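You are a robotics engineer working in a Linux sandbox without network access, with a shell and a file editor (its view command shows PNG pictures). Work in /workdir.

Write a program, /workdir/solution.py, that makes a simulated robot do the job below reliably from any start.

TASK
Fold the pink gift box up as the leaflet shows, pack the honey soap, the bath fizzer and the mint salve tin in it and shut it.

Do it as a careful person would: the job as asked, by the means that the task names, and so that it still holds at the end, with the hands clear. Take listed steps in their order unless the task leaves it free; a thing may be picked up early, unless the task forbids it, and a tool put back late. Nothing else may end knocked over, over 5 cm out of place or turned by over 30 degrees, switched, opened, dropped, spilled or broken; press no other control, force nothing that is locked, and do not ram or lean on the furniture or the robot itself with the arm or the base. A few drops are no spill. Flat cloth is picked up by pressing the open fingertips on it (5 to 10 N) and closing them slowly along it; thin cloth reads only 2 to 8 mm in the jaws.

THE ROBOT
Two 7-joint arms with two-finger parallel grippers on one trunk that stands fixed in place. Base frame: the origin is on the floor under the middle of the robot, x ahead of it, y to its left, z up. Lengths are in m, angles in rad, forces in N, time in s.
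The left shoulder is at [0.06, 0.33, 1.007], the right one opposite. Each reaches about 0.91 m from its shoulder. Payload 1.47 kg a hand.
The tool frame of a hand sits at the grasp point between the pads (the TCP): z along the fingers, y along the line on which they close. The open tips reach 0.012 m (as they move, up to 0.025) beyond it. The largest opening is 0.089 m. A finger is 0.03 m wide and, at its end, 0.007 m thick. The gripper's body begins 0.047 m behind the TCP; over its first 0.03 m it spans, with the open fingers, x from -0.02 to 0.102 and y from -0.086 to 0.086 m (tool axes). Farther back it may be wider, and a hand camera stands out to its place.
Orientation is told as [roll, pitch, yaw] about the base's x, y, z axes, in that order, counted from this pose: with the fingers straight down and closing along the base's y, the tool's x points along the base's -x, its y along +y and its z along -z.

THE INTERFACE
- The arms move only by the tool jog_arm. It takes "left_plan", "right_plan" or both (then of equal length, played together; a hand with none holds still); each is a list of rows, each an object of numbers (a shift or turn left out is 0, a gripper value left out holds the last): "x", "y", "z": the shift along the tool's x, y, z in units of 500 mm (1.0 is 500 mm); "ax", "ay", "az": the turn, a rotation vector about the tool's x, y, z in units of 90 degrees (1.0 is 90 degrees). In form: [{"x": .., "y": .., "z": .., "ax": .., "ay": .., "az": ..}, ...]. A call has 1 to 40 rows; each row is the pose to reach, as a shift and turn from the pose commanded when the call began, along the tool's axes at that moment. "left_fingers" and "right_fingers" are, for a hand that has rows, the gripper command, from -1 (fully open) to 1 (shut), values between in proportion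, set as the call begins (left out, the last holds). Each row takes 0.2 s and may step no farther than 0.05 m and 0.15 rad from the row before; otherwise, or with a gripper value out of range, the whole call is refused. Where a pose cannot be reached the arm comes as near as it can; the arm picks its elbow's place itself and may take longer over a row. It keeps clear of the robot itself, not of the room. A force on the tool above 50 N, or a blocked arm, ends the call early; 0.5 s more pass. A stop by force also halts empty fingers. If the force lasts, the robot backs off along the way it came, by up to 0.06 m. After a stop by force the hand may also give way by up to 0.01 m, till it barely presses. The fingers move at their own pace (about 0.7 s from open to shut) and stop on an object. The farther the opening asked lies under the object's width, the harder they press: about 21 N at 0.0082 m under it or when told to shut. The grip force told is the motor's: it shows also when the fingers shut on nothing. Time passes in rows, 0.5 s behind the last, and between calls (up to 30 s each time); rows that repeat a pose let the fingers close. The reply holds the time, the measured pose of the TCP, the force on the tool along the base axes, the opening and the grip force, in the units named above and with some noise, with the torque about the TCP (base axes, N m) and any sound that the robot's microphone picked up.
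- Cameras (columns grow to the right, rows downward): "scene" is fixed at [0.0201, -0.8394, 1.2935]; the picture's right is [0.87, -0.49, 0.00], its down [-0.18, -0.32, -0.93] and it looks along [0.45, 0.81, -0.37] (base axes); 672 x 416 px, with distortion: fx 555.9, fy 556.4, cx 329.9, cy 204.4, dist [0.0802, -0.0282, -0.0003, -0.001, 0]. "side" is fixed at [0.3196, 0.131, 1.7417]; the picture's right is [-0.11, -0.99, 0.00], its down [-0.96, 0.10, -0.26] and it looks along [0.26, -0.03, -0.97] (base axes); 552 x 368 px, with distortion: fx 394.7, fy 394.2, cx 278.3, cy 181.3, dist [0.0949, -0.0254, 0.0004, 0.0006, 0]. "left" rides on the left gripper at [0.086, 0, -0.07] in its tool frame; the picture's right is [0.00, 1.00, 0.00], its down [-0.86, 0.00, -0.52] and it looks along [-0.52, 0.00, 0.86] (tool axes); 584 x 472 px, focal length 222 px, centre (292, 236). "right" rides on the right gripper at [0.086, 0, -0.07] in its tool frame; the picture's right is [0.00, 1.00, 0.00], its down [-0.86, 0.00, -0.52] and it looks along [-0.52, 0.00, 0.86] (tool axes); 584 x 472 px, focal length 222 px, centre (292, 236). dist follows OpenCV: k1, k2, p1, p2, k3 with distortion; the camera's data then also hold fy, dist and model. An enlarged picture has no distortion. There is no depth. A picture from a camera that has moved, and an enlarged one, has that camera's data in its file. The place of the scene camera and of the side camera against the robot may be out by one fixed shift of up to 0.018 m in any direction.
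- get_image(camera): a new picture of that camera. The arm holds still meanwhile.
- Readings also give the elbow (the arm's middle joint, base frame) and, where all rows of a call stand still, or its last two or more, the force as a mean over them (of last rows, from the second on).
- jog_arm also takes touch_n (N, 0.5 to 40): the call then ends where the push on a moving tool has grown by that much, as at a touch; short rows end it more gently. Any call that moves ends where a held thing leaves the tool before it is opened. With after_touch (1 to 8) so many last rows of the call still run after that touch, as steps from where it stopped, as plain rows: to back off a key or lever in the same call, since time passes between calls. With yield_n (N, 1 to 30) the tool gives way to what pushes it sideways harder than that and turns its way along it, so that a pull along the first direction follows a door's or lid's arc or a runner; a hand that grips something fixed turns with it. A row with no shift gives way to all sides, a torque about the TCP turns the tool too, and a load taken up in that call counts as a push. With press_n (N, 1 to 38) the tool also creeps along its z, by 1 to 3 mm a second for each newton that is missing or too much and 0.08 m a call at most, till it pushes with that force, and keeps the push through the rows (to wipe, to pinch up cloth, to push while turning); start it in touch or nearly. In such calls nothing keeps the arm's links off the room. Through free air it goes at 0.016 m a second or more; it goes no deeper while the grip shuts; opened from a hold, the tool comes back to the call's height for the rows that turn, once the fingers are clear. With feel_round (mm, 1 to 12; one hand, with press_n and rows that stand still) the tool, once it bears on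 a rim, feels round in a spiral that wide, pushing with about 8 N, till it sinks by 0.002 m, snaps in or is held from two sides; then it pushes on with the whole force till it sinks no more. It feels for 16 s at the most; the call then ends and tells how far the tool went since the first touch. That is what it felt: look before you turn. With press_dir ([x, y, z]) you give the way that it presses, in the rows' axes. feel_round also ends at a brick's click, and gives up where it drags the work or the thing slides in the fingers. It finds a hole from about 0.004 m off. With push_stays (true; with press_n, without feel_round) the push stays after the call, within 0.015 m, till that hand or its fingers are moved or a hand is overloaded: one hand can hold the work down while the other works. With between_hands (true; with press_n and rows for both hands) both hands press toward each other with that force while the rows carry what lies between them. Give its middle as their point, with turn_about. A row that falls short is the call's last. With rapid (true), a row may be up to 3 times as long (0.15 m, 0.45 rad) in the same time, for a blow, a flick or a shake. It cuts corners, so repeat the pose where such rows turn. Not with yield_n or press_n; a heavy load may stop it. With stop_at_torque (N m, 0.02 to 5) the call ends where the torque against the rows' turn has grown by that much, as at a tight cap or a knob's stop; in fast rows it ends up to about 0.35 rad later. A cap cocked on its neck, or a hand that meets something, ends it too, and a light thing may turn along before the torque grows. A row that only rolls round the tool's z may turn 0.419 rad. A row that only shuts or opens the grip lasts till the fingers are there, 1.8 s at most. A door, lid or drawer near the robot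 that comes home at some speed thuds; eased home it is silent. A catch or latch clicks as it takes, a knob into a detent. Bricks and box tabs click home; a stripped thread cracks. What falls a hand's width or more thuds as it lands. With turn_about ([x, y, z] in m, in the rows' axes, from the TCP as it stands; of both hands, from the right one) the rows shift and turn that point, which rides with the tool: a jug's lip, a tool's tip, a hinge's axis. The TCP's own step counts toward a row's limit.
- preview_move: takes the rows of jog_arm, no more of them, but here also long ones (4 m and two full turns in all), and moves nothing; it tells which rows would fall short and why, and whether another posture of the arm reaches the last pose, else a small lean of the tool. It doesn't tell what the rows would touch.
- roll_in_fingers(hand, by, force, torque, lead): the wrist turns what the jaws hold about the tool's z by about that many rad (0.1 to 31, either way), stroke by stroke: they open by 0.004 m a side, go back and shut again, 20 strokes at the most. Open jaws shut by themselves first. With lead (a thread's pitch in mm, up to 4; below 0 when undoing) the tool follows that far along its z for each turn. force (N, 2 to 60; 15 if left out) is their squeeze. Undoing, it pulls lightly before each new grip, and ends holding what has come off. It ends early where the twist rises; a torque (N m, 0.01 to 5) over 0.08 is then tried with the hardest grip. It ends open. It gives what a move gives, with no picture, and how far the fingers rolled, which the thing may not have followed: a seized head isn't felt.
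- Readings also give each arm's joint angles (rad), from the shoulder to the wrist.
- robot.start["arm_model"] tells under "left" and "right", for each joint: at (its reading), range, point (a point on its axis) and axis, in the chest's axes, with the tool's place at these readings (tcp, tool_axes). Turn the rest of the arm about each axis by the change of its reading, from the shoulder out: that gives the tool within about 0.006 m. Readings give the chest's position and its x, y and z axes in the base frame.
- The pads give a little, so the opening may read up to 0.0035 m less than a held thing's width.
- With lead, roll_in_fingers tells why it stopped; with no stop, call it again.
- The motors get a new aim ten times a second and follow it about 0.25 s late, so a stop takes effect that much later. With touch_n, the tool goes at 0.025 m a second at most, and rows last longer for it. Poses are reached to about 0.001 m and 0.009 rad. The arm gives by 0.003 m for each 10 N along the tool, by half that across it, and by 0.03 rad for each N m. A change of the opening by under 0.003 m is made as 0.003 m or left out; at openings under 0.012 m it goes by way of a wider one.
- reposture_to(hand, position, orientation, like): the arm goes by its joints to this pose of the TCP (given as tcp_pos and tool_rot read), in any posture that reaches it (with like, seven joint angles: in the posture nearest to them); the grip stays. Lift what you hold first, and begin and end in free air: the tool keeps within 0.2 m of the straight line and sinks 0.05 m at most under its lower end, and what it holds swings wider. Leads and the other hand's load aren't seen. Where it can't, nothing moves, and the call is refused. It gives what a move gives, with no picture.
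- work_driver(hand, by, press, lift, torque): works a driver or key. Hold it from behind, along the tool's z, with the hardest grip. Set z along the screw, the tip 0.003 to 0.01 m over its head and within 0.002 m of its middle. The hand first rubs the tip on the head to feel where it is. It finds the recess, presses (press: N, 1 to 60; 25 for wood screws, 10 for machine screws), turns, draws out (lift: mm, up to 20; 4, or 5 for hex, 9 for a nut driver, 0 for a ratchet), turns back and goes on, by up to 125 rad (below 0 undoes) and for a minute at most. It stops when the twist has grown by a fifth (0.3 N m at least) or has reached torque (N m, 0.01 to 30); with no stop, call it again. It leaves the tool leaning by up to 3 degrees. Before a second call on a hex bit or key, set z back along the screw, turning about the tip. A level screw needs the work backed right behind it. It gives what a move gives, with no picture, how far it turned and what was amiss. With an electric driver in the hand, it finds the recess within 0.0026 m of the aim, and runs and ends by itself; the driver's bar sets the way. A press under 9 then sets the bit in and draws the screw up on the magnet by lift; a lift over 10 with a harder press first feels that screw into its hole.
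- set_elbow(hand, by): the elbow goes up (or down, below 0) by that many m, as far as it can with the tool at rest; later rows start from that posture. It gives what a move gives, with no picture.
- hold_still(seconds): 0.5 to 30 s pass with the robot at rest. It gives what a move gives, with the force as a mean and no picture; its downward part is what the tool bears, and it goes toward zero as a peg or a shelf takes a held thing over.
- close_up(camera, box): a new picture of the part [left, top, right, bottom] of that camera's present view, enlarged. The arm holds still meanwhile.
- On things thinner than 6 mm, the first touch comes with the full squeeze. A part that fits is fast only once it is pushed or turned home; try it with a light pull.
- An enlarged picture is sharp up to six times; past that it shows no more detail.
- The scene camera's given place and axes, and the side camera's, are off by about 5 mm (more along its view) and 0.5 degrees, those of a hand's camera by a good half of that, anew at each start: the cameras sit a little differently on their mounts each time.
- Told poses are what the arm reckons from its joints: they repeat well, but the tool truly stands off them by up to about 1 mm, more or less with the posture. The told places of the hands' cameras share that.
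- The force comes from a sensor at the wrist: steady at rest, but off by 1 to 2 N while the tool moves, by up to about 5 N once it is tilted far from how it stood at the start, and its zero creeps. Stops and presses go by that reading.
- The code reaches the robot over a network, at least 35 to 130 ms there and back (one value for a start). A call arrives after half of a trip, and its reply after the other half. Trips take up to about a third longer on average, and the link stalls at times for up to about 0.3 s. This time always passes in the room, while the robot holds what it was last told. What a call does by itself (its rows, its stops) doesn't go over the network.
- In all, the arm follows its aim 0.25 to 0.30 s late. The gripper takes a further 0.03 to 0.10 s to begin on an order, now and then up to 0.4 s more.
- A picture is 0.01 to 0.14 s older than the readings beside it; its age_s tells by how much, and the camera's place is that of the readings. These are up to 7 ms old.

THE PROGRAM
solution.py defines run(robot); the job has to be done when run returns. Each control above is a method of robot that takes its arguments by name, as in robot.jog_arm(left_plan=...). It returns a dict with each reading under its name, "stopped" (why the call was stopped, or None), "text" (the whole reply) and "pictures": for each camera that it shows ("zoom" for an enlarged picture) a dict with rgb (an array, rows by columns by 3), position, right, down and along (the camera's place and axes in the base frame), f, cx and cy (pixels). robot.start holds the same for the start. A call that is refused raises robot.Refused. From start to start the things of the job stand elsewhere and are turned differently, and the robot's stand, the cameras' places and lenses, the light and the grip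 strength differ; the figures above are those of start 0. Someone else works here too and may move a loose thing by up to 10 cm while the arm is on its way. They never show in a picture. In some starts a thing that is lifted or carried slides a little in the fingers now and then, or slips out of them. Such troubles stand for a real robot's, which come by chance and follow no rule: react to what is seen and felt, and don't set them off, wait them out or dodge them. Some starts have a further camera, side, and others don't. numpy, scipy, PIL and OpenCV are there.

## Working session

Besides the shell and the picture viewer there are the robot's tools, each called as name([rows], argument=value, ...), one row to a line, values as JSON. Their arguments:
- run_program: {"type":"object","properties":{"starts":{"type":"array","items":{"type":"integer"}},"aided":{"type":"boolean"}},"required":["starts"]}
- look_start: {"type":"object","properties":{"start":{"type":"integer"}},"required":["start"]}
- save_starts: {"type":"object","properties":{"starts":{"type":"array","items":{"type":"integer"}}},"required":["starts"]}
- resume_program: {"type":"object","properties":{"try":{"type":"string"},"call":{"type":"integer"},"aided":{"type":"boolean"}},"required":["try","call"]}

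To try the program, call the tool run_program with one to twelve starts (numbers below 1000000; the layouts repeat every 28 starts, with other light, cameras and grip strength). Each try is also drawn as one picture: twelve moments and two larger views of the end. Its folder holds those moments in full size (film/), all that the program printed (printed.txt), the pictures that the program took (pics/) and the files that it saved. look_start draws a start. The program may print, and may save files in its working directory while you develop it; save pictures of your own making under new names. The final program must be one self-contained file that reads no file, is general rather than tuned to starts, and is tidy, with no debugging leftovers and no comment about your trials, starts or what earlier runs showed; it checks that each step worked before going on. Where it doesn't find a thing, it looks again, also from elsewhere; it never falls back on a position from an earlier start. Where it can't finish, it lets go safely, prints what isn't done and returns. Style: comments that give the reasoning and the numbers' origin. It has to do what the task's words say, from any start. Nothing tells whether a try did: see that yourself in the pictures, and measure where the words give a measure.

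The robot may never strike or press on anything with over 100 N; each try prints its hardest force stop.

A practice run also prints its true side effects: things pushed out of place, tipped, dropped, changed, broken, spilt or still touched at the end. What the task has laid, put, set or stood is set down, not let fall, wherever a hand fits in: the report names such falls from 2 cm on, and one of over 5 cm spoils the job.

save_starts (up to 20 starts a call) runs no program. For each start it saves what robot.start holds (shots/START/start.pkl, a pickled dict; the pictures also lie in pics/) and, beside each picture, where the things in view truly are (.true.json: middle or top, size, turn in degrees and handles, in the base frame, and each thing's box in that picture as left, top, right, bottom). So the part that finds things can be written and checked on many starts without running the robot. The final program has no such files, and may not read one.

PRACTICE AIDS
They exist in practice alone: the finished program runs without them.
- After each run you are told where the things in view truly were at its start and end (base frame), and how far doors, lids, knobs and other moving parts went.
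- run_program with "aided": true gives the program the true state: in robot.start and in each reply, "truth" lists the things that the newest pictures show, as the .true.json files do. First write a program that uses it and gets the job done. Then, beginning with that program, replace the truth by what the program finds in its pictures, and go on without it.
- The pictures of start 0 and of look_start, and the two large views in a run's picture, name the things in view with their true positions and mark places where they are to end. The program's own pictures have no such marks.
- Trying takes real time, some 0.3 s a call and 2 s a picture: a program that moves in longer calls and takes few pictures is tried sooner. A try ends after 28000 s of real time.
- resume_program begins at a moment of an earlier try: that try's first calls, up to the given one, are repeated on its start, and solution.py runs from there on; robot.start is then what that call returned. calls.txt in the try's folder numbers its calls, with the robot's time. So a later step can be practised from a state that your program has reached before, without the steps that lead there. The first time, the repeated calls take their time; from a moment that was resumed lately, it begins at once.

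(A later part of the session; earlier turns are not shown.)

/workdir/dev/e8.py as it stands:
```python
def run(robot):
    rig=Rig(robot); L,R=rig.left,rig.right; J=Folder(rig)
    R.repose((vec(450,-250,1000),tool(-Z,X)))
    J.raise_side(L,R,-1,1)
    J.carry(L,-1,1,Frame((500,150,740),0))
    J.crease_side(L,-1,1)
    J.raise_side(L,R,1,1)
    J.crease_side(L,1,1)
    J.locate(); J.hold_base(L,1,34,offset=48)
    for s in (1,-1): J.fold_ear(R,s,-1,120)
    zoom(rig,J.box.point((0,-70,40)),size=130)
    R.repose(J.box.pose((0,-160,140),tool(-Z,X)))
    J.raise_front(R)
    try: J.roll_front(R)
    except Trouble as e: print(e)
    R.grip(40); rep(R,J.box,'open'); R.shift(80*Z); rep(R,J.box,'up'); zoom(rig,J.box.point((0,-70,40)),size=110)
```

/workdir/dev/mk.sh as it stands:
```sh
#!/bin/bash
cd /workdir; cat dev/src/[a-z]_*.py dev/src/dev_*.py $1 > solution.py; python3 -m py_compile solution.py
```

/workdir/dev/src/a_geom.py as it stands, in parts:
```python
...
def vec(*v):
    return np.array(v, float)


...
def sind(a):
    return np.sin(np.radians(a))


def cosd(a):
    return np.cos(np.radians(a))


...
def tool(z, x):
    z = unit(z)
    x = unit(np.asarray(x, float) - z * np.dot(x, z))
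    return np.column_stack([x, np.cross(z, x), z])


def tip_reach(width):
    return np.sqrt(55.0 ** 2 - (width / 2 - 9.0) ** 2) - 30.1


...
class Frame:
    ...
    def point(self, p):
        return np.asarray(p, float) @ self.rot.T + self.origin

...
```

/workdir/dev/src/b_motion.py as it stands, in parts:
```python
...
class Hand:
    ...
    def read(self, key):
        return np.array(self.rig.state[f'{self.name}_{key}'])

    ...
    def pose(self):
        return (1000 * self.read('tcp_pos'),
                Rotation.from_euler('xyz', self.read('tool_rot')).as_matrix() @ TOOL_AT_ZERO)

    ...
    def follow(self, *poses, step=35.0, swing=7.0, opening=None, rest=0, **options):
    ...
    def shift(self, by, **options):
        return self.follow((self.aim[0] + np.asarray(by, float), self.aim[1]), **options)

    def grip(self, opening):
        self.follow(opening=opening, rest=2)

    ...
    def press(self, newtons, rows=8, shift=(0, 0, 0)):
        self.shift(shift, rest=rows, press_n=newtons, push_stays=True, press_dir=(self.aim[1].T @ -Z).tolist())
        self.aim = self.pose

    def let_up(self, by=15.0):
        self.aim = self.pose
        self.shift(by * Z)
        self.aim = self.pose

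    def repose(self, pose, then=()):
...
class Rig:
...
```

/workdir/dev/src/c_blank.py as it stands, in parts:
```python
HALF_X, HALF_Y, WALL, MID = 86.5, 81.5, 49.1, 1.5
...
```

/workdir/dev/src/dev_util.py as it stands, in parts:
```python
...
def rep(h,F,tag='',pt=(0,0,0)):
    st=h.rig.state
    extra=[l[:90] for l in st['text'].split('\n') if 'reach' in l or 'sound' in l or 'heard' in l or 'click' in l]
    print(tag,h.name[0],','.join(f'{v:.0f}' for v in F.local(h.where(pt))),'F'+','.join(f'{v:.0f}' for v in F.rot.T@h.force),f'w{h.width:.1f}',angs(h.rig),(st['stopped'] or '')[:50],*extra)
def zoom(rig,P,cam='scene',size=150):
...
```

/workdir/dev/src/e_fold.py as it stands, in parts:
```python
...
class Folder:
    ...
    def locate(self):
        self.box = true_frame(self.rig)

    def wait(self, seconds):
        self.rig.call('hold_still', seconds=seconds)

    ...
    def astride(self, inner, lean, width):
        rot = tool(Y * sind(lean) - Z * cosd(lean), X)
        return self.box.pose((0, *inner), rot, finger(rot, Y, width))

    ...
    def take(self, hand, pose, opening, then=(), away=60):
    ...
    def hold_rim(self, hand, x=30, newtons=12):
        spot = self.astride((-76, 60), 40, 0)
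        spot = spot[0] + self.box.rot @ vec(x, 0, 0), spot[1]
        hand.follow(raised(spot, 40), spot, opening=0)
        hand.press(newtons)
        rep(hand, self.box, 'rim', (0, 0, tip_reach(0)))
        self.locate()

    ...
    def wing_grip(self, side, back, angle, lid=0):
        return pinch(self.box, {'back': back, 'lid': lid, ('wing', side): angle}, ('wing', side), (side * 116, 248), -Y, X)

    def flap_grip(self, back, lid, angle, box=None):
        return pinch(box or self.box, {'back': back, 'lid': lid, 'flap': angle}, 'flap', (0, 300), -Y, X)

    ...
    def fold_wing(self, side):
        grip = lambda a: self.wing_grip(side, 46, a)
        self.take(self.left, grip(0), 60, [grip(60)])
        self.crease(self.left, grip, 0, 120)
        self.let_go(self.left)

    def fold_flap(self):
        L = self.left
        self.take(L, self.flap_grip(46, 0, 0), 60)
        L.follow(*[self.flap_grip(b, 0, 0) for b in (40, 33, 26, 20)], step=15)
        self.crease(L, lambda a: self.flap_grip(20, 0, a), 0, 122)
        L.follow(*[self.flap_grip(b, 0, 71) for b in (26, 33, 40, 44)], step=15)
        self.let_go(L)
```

View /workdir/runs/036_start8/film.png

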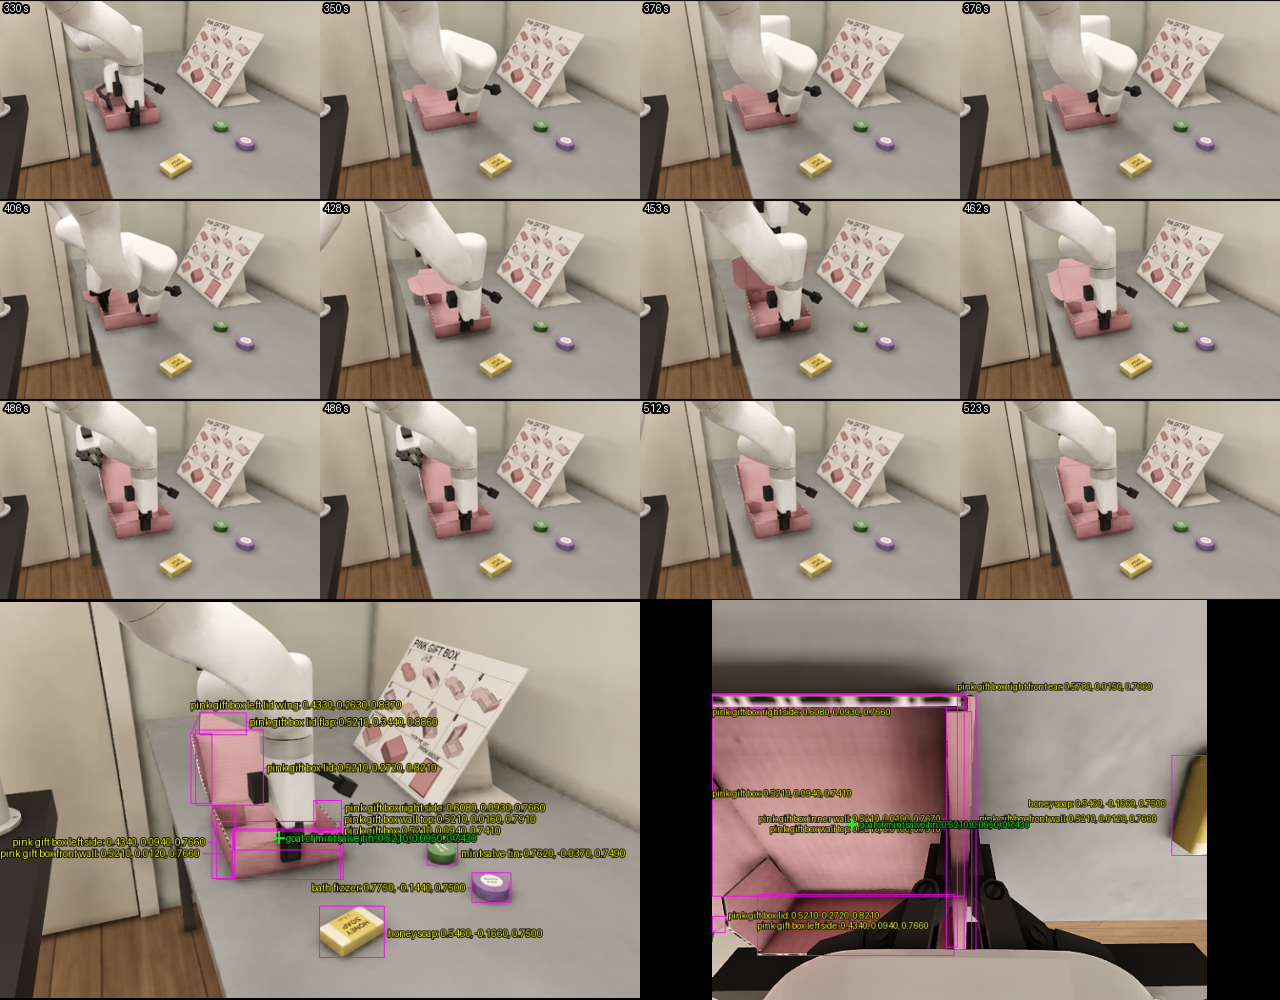

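```bash
cd /workdir && python3 - <<'E'
s=open('dev/src/e_fold.py').read()
s=s.replace("self.flap_grip(46, 0, 0), 60)","self.flap_grip(38, 0, 0), 80)").replace("for b in (40, 33, 26, 20)","for b in (32, 26, 20)").replace("(26, 33, 40, 44)","(26, 32, 36)")
s=s.replace("self.wing_grip(side, 46, a)","self.wing_grip(side, 38, a)").replace("self.take(self.left, grip(0), 60,","self.take(self.left, grip(0), 80,")
s=s.replace("self.astride((-76, 60), 40, 0)","self.astride((-78, 60), 40, 0)")
s+='''
    def shut_lid(self):
        L, R = self.left, self.right
        tip = (0, 0, tip_reach(0))
        rot = tool(-Y * sind(40) - Z * cosd(40), X)
        at = lambda y, z: self.box.pose((0, y, z), rot, tip)
        swing = lambda a, r: at(HALF_Y + r * cosd(a), MID + r * sind(a))
        over = lambda a, d: at(HALF_Y + d * cosd(a) + 6 * sind(a), MID + WALL + d * sind(a) - 6 * cosd(a))
        L.repose(at(300, 170))
        L.follow(at(295, 90), opening=0)
        L.follow(*[swing(a, np.interp(a, (65, 88), (178, 150))) for a in range(20, 89, 4)], step=12)
        rep(L, self.box, 'upright', tip)
        for a in (105, 120, 135, 145, 153, 159, 164, 169):
            L.follow(over(a, np.interp(a, (90, 170), (98, 110))), step=6)
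            rep(L, self.box, f'over {a} R{R.force}', tip)
            if a in (135, 159, 169): zoom(self.rig, self.box.point((0, 0, 50)), size=130)
        R.let_up(3)
        R.shift(self.box.rot @ vec(0, -40, 30))
        rep(L, self.box, 'alone', tip)
        for a in (174, 178):
            L.follow(over(a, 110), step=4)
            rep(L, self.box, f'over {a}', tip)
        for n in (6, 14):
            L.press(n)
            rep(L, self.box, f'press {n}', tip)
        L.let_up(60)
        rep(L, self.box, 'up', tip)
        self.wait(10)
        rep(L, self.box, 'later', tip)
        zoom(self.rig, self.box.point((0, 0, 50)), size=130)
'''
open('dev/src/e_fold.py','w').write(s)
E
cat > dev/e9.py <<'E'
def run(robot):
    rig=Rig(robot); L,R=rig.left,rig.right; J=Folder(rig); R.opening=0
    J.fold_flap()
    R.grip(30); R.shift(60*Z); J.locate(); rep(R,J.box,'off')
    J.hold_rim(R,0)
    J.shut_lid()
E
dev/mk.sh dev/e9.py
```

```text
(no output)
```

resume_program(try="036_start8", call=221, aided=true)

```text
start 8: the program ran to its end; ended at 597 s after 39 calls; force stops 0; side effects: gift box lid is still touched; picture: runs/037_start8/film.png
truly, at the start (base frame, m): pink gift box middle [0.537, 0.123, 0.741], turned 12.0 degrees; honey soap middle [0.546, -0.166, 0.75], turned -160.0 degrees; pink gift box inside top [0.537, 0.124, 0.743], turned 12.0 degrees; bath fizzer middle [0.775, -0.144, 0.75], turned -23.0 degrees; mint salve tin middle [0.762, -0.037, 0.749], turned -95.0 degrees; pink gift box left side middle [0.428, 0.1, 0.741], turned to 0.0 degrees (shut 90.0, open 0.0); pink gift box left back ear middle [0.407, 0.203, 0.741], turned to 0.0 degrees (shut 90.0, open 0.0); pink gift box left front ear middle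 [0.45, -0.005, 0.741], turned to -0.0 degrees (shut 90.0, open 0.0); pink gift box back wall middle [0.515, 0.227, 0.741], turned to -0.0 degrees (shut 90.0, open 0.0); pink gift box left lid wing middle [0.395, 0.308, 0.741], turned to 0.0 degrees (shut 90.0, open 0.0); pink gift box inner wall middle [0.57, -0.036, 0.741], turned to 0.0 degrees (shut 90.0, open 0.0); pink gift box wall top middle [0.564, -0.009, 0.741], turned to -0.0 degrees (shut 90.0, open 0.0); pink gift box front wall middle [0.559, 0.019, 0.741], turned to -0.0 degrees (shut 90.0, open 0.0); pink gift box lid middle [0.495, 0.325, 0.741], turned to 0.0 degrees (shut 90.0, open 0.0); pink gift box right side middle [0.646, 0.145, 0.741], turned to 0.0 degrees (shut 90.0, open 0.0); pink gift box right back ear middle [0.624, 0.249, 0.741], turned to 0.0 degrees (shut 90.0, open 0.0)
truly, at the end (base frame, m): pink gift box middle [0.52, 0.094, 0.742], turned 0.0 degrees; honey soap middle [0.546, -0.166, 0.75], turned -160.0 degrees; pink gift box inside top [0.52, 0.096, 0.743], turned 0.0 degrees; bath fizzer middle [0.775, -0.144, 0.75], turned -23.0 degrees; mint salve tin middle [0.762, -0.037, 0.749], turned -95.0 degrees; pink gift box lid middle [0.521, 0.117, 0.827], turned to 71.5 degrees (shut 90.0, open 0.0); pink gift box wall top middle [0.52, 0.015, 0.791], turned to 86.8 degrees (shut 90.0, open 0.0); pink gift box lid flap middle [0.52, 0.032, 0.855], turned to 51.5 degrees (shut 90.0, open 0.0); pink gift box front wall middle [0.52, 0.012, 0.766], turned to 89.4 degrees (shut 90.0, open 0.0); pink gift box inner wall middle [0.52, 0.019, 0.767], turned to 92.3 degrees (shut 90.0, open 0.0); pink gift box left front ear middle [0.462, 0.016, 0.767], turned to 89.6 degrees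 (shut 90.0, open 0.0); pink gift box left lid wing middle [0.42, 0.115, 0.828], turned to -1.1 degrees (shut 90.0, open 0.0); pink gift box right lid wing middle [0.621, 0.114, 0.828], turned to -1.1 degrees (shut 90.0, open 0.0); pink gift box left side middle [0.433, 0.095, 0.766], turned to 89.0 degrees (shut 90.0, open 0.0); pink gift box right side middle [0.607, 0.093, 0.766], turned to 89.0 degrees (shut 90.0, open 0.0); pink gift box back wall middle [0.521, 0.18, 0.766], turned to 79.8 degrees (shut 90.0, open 0.0)
truly, parts that move: pink gift box left side turns from 90 (shut) to 0 (open) degrees: 0 at the start, 0 to 89.6 on the way, 89 at the end; pink gift box left back ear turns from 90 (shut) to 0 (open) degrees: 0 at the start, -10.1 to 146.4 on the way, 86.9 at the end; pink gift box left front ear turns from 90 (shut) to 0 (open) degrees: -0 at the start, -0 to 90 on the way, 89.6 at the end; pink gift box back wall turns from 90 (shut) to 0 (open) degrees: -0 at the start, -1.9 to 90.5 on the way, 79.8 at the end; pink gift box left lid wing turns from 90 (shut) to 0 (open) degrees: 0 at the start, -10.8 to 1.1 on the way, -1.1 at the end; pink gift box inner wall turns from 90 (shut) to 0 (open) degrees: 0 at the start, 0 to 93.6 on the way, 92.3 at the end; pink gift box wall top turns from 90 (shut) to 0 (open) degrees: -0 at the start, -0 to 87.5 on the way, 86.8 at the end; pink gift box front wall turns from 90 (shut) to 0 (open) degrees: -0 at the start, -0 to 90.5 on the way, 89.4 at the end
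pinch l 0,274,151 F1,-0,1 w3.1 RS=90 LS=89 RFE=90 LFE=90 FW=90 WT=87 IW=93 RW=1 LW=1 box=[519, 100, 742],0,0 
twisted gap 37 l 0,240,96 F-1,-2,-1 w2.9 FL=122 box=[519, 101, 742],0,0 
free l -0,214,225 F0,0,-1 w23.9 RBE=87 LBE=87 FL=72 box=[519, 100, 742],0,0 
off r 1,-78,104 F-0,-0,-1 w29.6 IW=92 box=[519, 100, 741],0,0 
rim r 1,-76,54 F-4,-3,11 w0.0  box=[520, 101, 741],0,0 
upright l 0,88,151 F1,1,2 w0.0 LID=8 box=[520, 101, 742],0,0 
over 105 R[-3.3 -3.2 11.4] l 0,62,149 F1,1,2 w0.0 LID=12 
over 120 R[-3.5 -3.7 11.8] l 0,36,142 F2,1,2 w0.0 LID=26 box=[520, 101, 743],0,1 
over 135 R[-3.  -3.2 11.3] l -0,12,129 F0,1,2 w0.0 BW=90 LID=41 box=[520, 101, 744],0,2 
over 145 R[-2.5 -2.6 10.9] l 0,-2,117 F1,1,2 w0.0 LID=52 box=[520, 101, 742],0,0 
over 153 R[-2.6 -2.6 12.1] l -0,-11,105 F1,1,2 w0.0 LID=60 
over 159 R[-2.4 -2.6 11.8] l -0,-16,97 F-0,3,5 w0.0 LID=65 box=[520, 101, 741],0,0 
over 164 R[-1.7 -9.8  7.5] l 1,-18,91 F-3,6,11 w0.0 LID=68 FL=63 box=[522, 100, 741],0,0 
over 169 R[ 0.6 -7.3 -2.9] l 2,-22,81 F0,4,7 w0.0 LID=75 FL=60 box=[523, 105, 741],-1,0 
alone l -0,-25,77 F1,0,2 w0.0 LID=77 FL=52 box=[521, 102, 741],-1,0 
over 174 l 0,-27,69 F0,1,4 w0.0 LID=81 RW=-3 LW=-3 box=[522, 102, 741],-1,0 
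over 178 l 1,-28,63 F-1,2,8 w0.0 LID=84 FL=47 RW=-8 LW=-8 
press 6 l 1,-28,63 F1,-0,6 w0.0  
press 14 l 1,-28,59 F-1,1,13 w0.0 LID=86 FL=31 RW=-11 LW=-11 box=[522, 101, 741],-1,0 
up l -0,-28,113 F1,-0,1 w0.0 LID=72 FL=52 RW=-1 LW=-1 box=[520, 94, 741],0,0 
later l 0,-28,113 F1,-0,2 w0.0  box=[520, 94, 742],0,0
```

```bash
cd /workdir && ls && ls runs | tail -8 && wc -l dev/src/*.py dev/e8.py dev/e9.py
```

```text
__pycache__
dev
pics
runs
shots
solution.py
start0
030_start8
031_start8
032_start8
033_start8
034_start8
035_start8
036_start8
037_start8
  136 dev/src/a_geom.py
  114 dev/src/b_motion.py
   45 dev/src/c_blank.py
    1 dev/src/dev_start0.py
   36 dev/src/dev_util.py
  291 dev/src/e_fold.py
   16 dev/e8.py
    6 dev/e9.py
  645 total
```

```bash
cd /workdir && cat dev/src/a_geom.py dev/src/b_motion.py dev/src/c_blank.py
```

```text
import re
import numpy as np
import cv2
from scipy.spatial.transform import Rotation

HANDS = ('left', 'right')
X, Y, Z = np.eye(3)
TOOL_AT_ZERO = np.diag([-1.0, 1.0, -1.0])


def vec(*v):
    return np.array(v, float)


def unit(v):
    return np.asarray(v, float) / np.linalg.norm(v)


def sind(a):
    return np.sin(np.radians(a))


def cosd(a):
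    return np.cos(np.radians(a))


def turn(axis, degrees):
    return cv2.Rodrigues(unit(axis) * np.radians(degrees))[0]


def tool(z, x):
    z = unit(z)
    x = unit(np.asarray(x, float) - z * np.dot(x, z))
    return np.column_stack([x, np.cross(z, x), z])


def tip_reach(width):
    return np.sqrt(55.0 ** 2 - (width / 2 - 9.0) ** 2) - 30.1


def placed(point, rot, on_tool):
    return np.asarray(point, float) - rot @ np.asarray(on_tool, float), rot


class Frame:
    def __init__(self, origin, yaw):
        self.origin, self.yaw = np.array(origin, float), float(yaw)
        self.rot = turn(Z, yaw)

    def tipped(self, pivot, degrees):
        frame = Frame(self.origin, self.yaw)
        frame.rot = self.rot @ turn(X, degrees)
        frame.origin = self.point(pivot) - frame.rot @ pivot
        return frame

    def point(self, p):
        return np.asarray(p, float) @ self.rot.T + self.origin

    def local(self, p):
        return (np.asarray(p, float) - self.origin) @ self.rot

    def pose(self, point, rot, on_tool=(0, 0, 0)):
        return placed(self.point(point), self.rot @ rot, on_tool)


class Chain:
    REST = vec(0.3, 0.1, 0.0, 1.7, 0.0, 1.4, 0.0)
    WEIGHT = vec(0.3, 1.0, 3.0, 0.3, 1.0, 0.3, 0.1)

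    def __init__(self, model, chest, axes):
        axes, chest = np.array(axes, float).T, 1000 * np.array(chest)
        self.at = np.array(model['at'])
        self.low, self.high = np.array(model['range']).T
        self.points = 1000 * np.array(model['point']) @ axes.T + chest
        self.axes = np.array([unit(axes @ a) for a in model['axis']])
        self.tcp = 1000 * axes @ model['tcp'] + chest
        self.rot = Rotation.from_matrix(axes @ np.array(model['tool_axes']).T).as_matrix()

    def forward(self, q):
        rot, shift, points, axes = np.eye(3), np.zeros(3), [], []
        for point, axis, angle in zip(self.points, self.axes, q - self.at):
            points.append(rot @ point + shift)
            axes.append(rot @ axis)
            rot = rot @ cv2.Rodrigues(axis * angle)[0]
            shift = points[-1] - rot @ point
        return rot @ self.tcp + shift, rot @ self.rot, np.array(points), np.array(axes)

    def solve(self, pose, q, relax=40):
        q = np.array(q, float)
        for i in range(relax + 20):
            p, rot, points, axes = self.forward(q)
            miss = np.r_[pose[0] - p, 300 * cv2.Rodrigues(pose[1] @ rot.T)[0].ravel()]
            if i >= relax and np.linalg.norm(miss) < 0.1:
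                break
            jac = np.vstack([np.cross(axes, p - points).T, 300 * axes.T])
            inverse = jac.T @ np.linalg.inv(jac @ jac.T + 100 * np.eye(6))
            step = inverse @ miss
            if i < relax:
                pull = 0.2 * self.WEIGHT * (self.REST - q)
                step += pull - inverse @ (jac @ pull)
            step *= min(1.0, 0.4 / max(np.abs(step).max(), 1e-9))
            q = np.clip(q + step, self.low + 0.03, self.high - 0.03)
        return q, np.linalg.norm(miss)

    def posture(self, pose):
        tries = [self.solve(pose, np.r_[self.REST[:6], roll]) for roll in (-2.0, 0.0, 2.0)]
        return min(tries, key=lambda t: t[1] + self.WEIGHT @ (t[0] - self.REST) ** 2)


def hand_blocks(width):
    tip, half = tip_reach(width), width / 2
    blocks = [(-25, 25, -52, 52, -100, -47), (-38, 38, -52, 52, -250, -100),
              (-61, -25, -18, 18, -118, -79), (72, 109, -15, 15, -102, -63),
              (38, 80, -7, 7, -132, -88)]
    for x, y0, y1, z0, z1 in ((15.5, half, half + 6.3, tip - 43, tip),
                              (8.3, half, half + 12.7, tip - 43, tip - 9),
                              (14, 0.75 * half, half + 22, -50, tip - 43),
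                              (10, half, 51 + 0.4 * width, -55 - 0.35 * width, tip - 56)):
        blocks += [(-x, x, y0, y1, z0, z1), (-x, x, -y1, -y0, z0, z1)]
    return np.array(blocks, float).reshape(-1, 3, 2)


def hand_points(pose, width, spacing=8):
    points = []
    for block in hand_blocks(width):
        lines = [np.linspace(a, b, int((b - a) / spacing) + 2) for a, b in block]
        grid = np.stack(np.meshgrid(*lines), -1).reshape(-1, 3)
        points.append(grid[np.any((grid == block[:, 0]) | (grid == block[:, 1]), axis=1)])
    return np.vstack(points) @ pose[1].T + pose[0]


def gap_to_hand(points, pose, width):
    local = ((points - pose[0]) @ pose[1])[:, None]
    blocks = hand_blocks(width)
    outside = np.maximum(np.maximum(blocks[:, :, 0] - local, local - blocks[:, :, 1]), 0)
    return np.sqrt((outside ** 2).sum(-1).min())


class Trouble(Exception):
    pass


class Hand:
    def __init__(self, rig, name):
        self.rig, self.name = rig, name
        self.aim = self.pose
        self.opening = self.width
        self.loaded = False

    def read(self, key):
        return np.array(self.rig.state[f'{self.name}_{key}'])

    @property
    def pose(self):
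        return (1000 * self.read('tcp_pos'),
                Rotation.from_euler('xyz', self.read('tool_rot')).as_matrix() @ TOOL_AT_ZERO)

    @property
    def width(self):
        return 1000 * float(self.read('width'))

    @property
    def force(self):
        return self.read('contact_force')

    def where(self, on_tool):
        p, rot = self.pose
        return p + rot @ np.asarray(on_tool, float)

    def row(self, pose):
        p, rot = self.aim
        shift = rot.T @ (pose[0] - p) / 500
        twist = cv2.Rodrigues(rot.T @ pose[1])[0].ravel() / (np.pi / 2)
        return dict(zip(('x', 'y', 'z', 'ax', 'ay', 'az'), np.r_[shift, twist].tolist()))

    def follow(self, *poses, step=35.0, swing=7.0, opening=None, rest=0, **options):
        path, last = [], self.aim
        for p, rot in poses:
            twist = cv2.Rodrigues(last[1].T @ rot)[0].ravel()
            count = int(np.ceil(max(np.linalg.norm(p - last[0]) / step,
                                    np.degrees(np.linalg.norm(twist)) / swing, 1)))
            path += [(last[0] + (p - last[0]) * t, last[1] @ cv2.Rodrigues(twist * t)[0])
                     for t in np.arange(1, count + 1) / count]
            last = p, rot
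        path += [last] * rest
        if opening is not None:
            self.opening = opening
            options[f'{self.name}_fingers'] = float(np.clip(1 - opening / 44.45, -1, 1))
        false_alarms = 0
        while path:
            part = path[:40]
            reply = self.rig.call('jog_arm', **{f'{self.name}_plan': [self.row(p) for p in part]}, **options)
            stop = reply['stopped']
            if not stop and 'out of reach' not in reply['text']:
                self.aim, path = part[-1], path[40:]
                continue
            self.aim = self.pose
            if not stop:
                raise Trouble(f'the {self.name} hand cannot reach')
            if 'held thing' not in stop or self.loaded or false_alarms == 3:
                return False
            false_alarms += 1
            print('ALARM', stop)
            done = re.search(r'row (\d+)', stop)
            path = path[int(done.group(1)) - 1 if done else 0:]
        return True

    def shift(self, by, **options):
        return self.follow((self.aim[0] + np.asarray(by, float), self.aim[1]), **options)

    def grip(self, opening):
        self.follow(opening=opening, rest=2)

    def touch(self, by, newtons=3.0):
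        return not self.shift(by, step=2.5, touch_n=newtons)

    def press(self, newtons, rows=8, shift=(0, 0, 0)):
        self.shift(shift, rest=rows, press_n=newtons, push_stays=True, press_dir=(self.aim[1].T @ -Z).tolist())
        self.aim = self.pose

    def let_up(self, by=15.0):
        self.aim = self.pose
        self.shift(by * Z)
        self.aim = self.pose

    def repose(self, pose, then=()):
        chain = self.rig.chains[self.name]
        poses = [pose, *then]
        q, miss = chain.posture(poses[-1])
        for earlier in poses[-2::-1]:
            q, miss = chain.solve(earlier, q, relax=5)
        angles = Rotation.from_matrix(pose[1] @ TOOL_AT_ZERO.T).as_euler('xyz')
        self.rig.call('reposture_to', hand=self.name, position=(pose[0] / 1000).tolist(),
                      orientation=angles.tolist(), like=q.tolist())
        self.aim = pose


class Rig:
    def __init__(self, robot):
        self.robot, self.state = robot, dict(robot.start)
        start = robot.start
        if 'arm_model' not in start:
            start = START0
        self.chains = {h: Chain(start['arm_model'][h], start['chest position'], start['chest axes']) for h in HANDS}
        self.left, self.right = (Hand(self, h) for h in HANDS)

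    def call(self, control, **arguments):
        reply = getattr(self.robot, control)(**arguments)
        self.state.update(reply)
        return reply


HALF_X, HALF_Y, WALL, MID = 86.5, 81.5, 49.1, 1.5
EAR_Y, RIM = 78.2, 6.7


def cut_panels():
    """name: (parent, point on its crease, way out from the crease, outline), all on the flat blank."""
    def across(y0, x0, y1, x1):
        return [(-x0, y0), (x0, y0), (x1, y1), (-x1, y1)]
    panels = {'base': (None, None, None, across(-HALF_Y, HALF_X, HALF_Y, HALF_X)),
              'front': ('base', -HALF_Y * Y, -Y, across(-HALF_Y, 88.5, -130.6, 88.5)),
              'rim': ('front', -130.6 * Y, -Y, across(-130.6, 84, -137.3, 84)),
              'inner': ('rim', -137.3 * Y, -Y, across(-137.3, 84, -184.2, 81)),
              'back': ('base', HALF_Y * Y, Y, across(HALF_Y, HALF_X, 130.6, HALF_X)),
              'lid': ('back', 130.6 * Y, Y, across(130.6, 82.3, 284, 82.3)),
              'flap': ('lid', 284 * Y, Y, across(284, 77, 324.5, 65.5))}
    wing = [(82.3 + s, 137.3 + s * s / 36.5) for s in np.linspace(0, 40.5, 6)] + [(122.8, 262), (82.3, 277)]
    for s in (-1, 1):
        for name, parent, crease, out, outline in (
                ('side', 'base', s * HALF_X * X, s * X, [(HALF_X, -EAR_Y), (135.7, -EAR_Y), (135.7, EAR_Y), (HALF_X, EAR_Y)]),
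                ('front ear', ('side', s), -EAR_Y * Y, -Y, [(90, -EAR_Y), (134.2, -EAR_Y), (134.2, -116.5), (124.5, -137.5), (90, -137.5)]),
                ('back ear', ('side', s), EAR_Y * Y, Y, [(89.5, EAR_Y), (133.5, EAR_Y), (133.5, 116), (124, 135.5), (89.5, 135.5)]),
                ('wing', 'lid', s * 82.3 * X, s * X, wing)):
            panels[name, s] = parent, crease, out, [(s * x, y) for x, y in outline]
    return panels


PANELS = cut_panels()


def folded(name, angles):
    """Turn and shift that take a panel from the flat blank to its place at these crease angles."""
    parent, crease, out, _ = PANELS[name]
    if parent is None:
        return np.eye(3), np.zeros(3)
    rot, shift = folded(parent, angles)
    bend, crease = turn(np.cross(out, Z), angles.get(name, 0)), crease + MID * Z
    return rot @ bend, shift + rot @ (crease - bend @ crease)


def pinch(box, angles, name, spot, way, camera):
    """Pose of a hand that pinches a panel; spot, way and camera are told on the flat blank."""
    rot, shift = folded(name, angles)
    return box.pose(rot @ vec(*spot, MID) + shift, rot @ tool(way, camera), (0, 0, tip_reach(3)))
```

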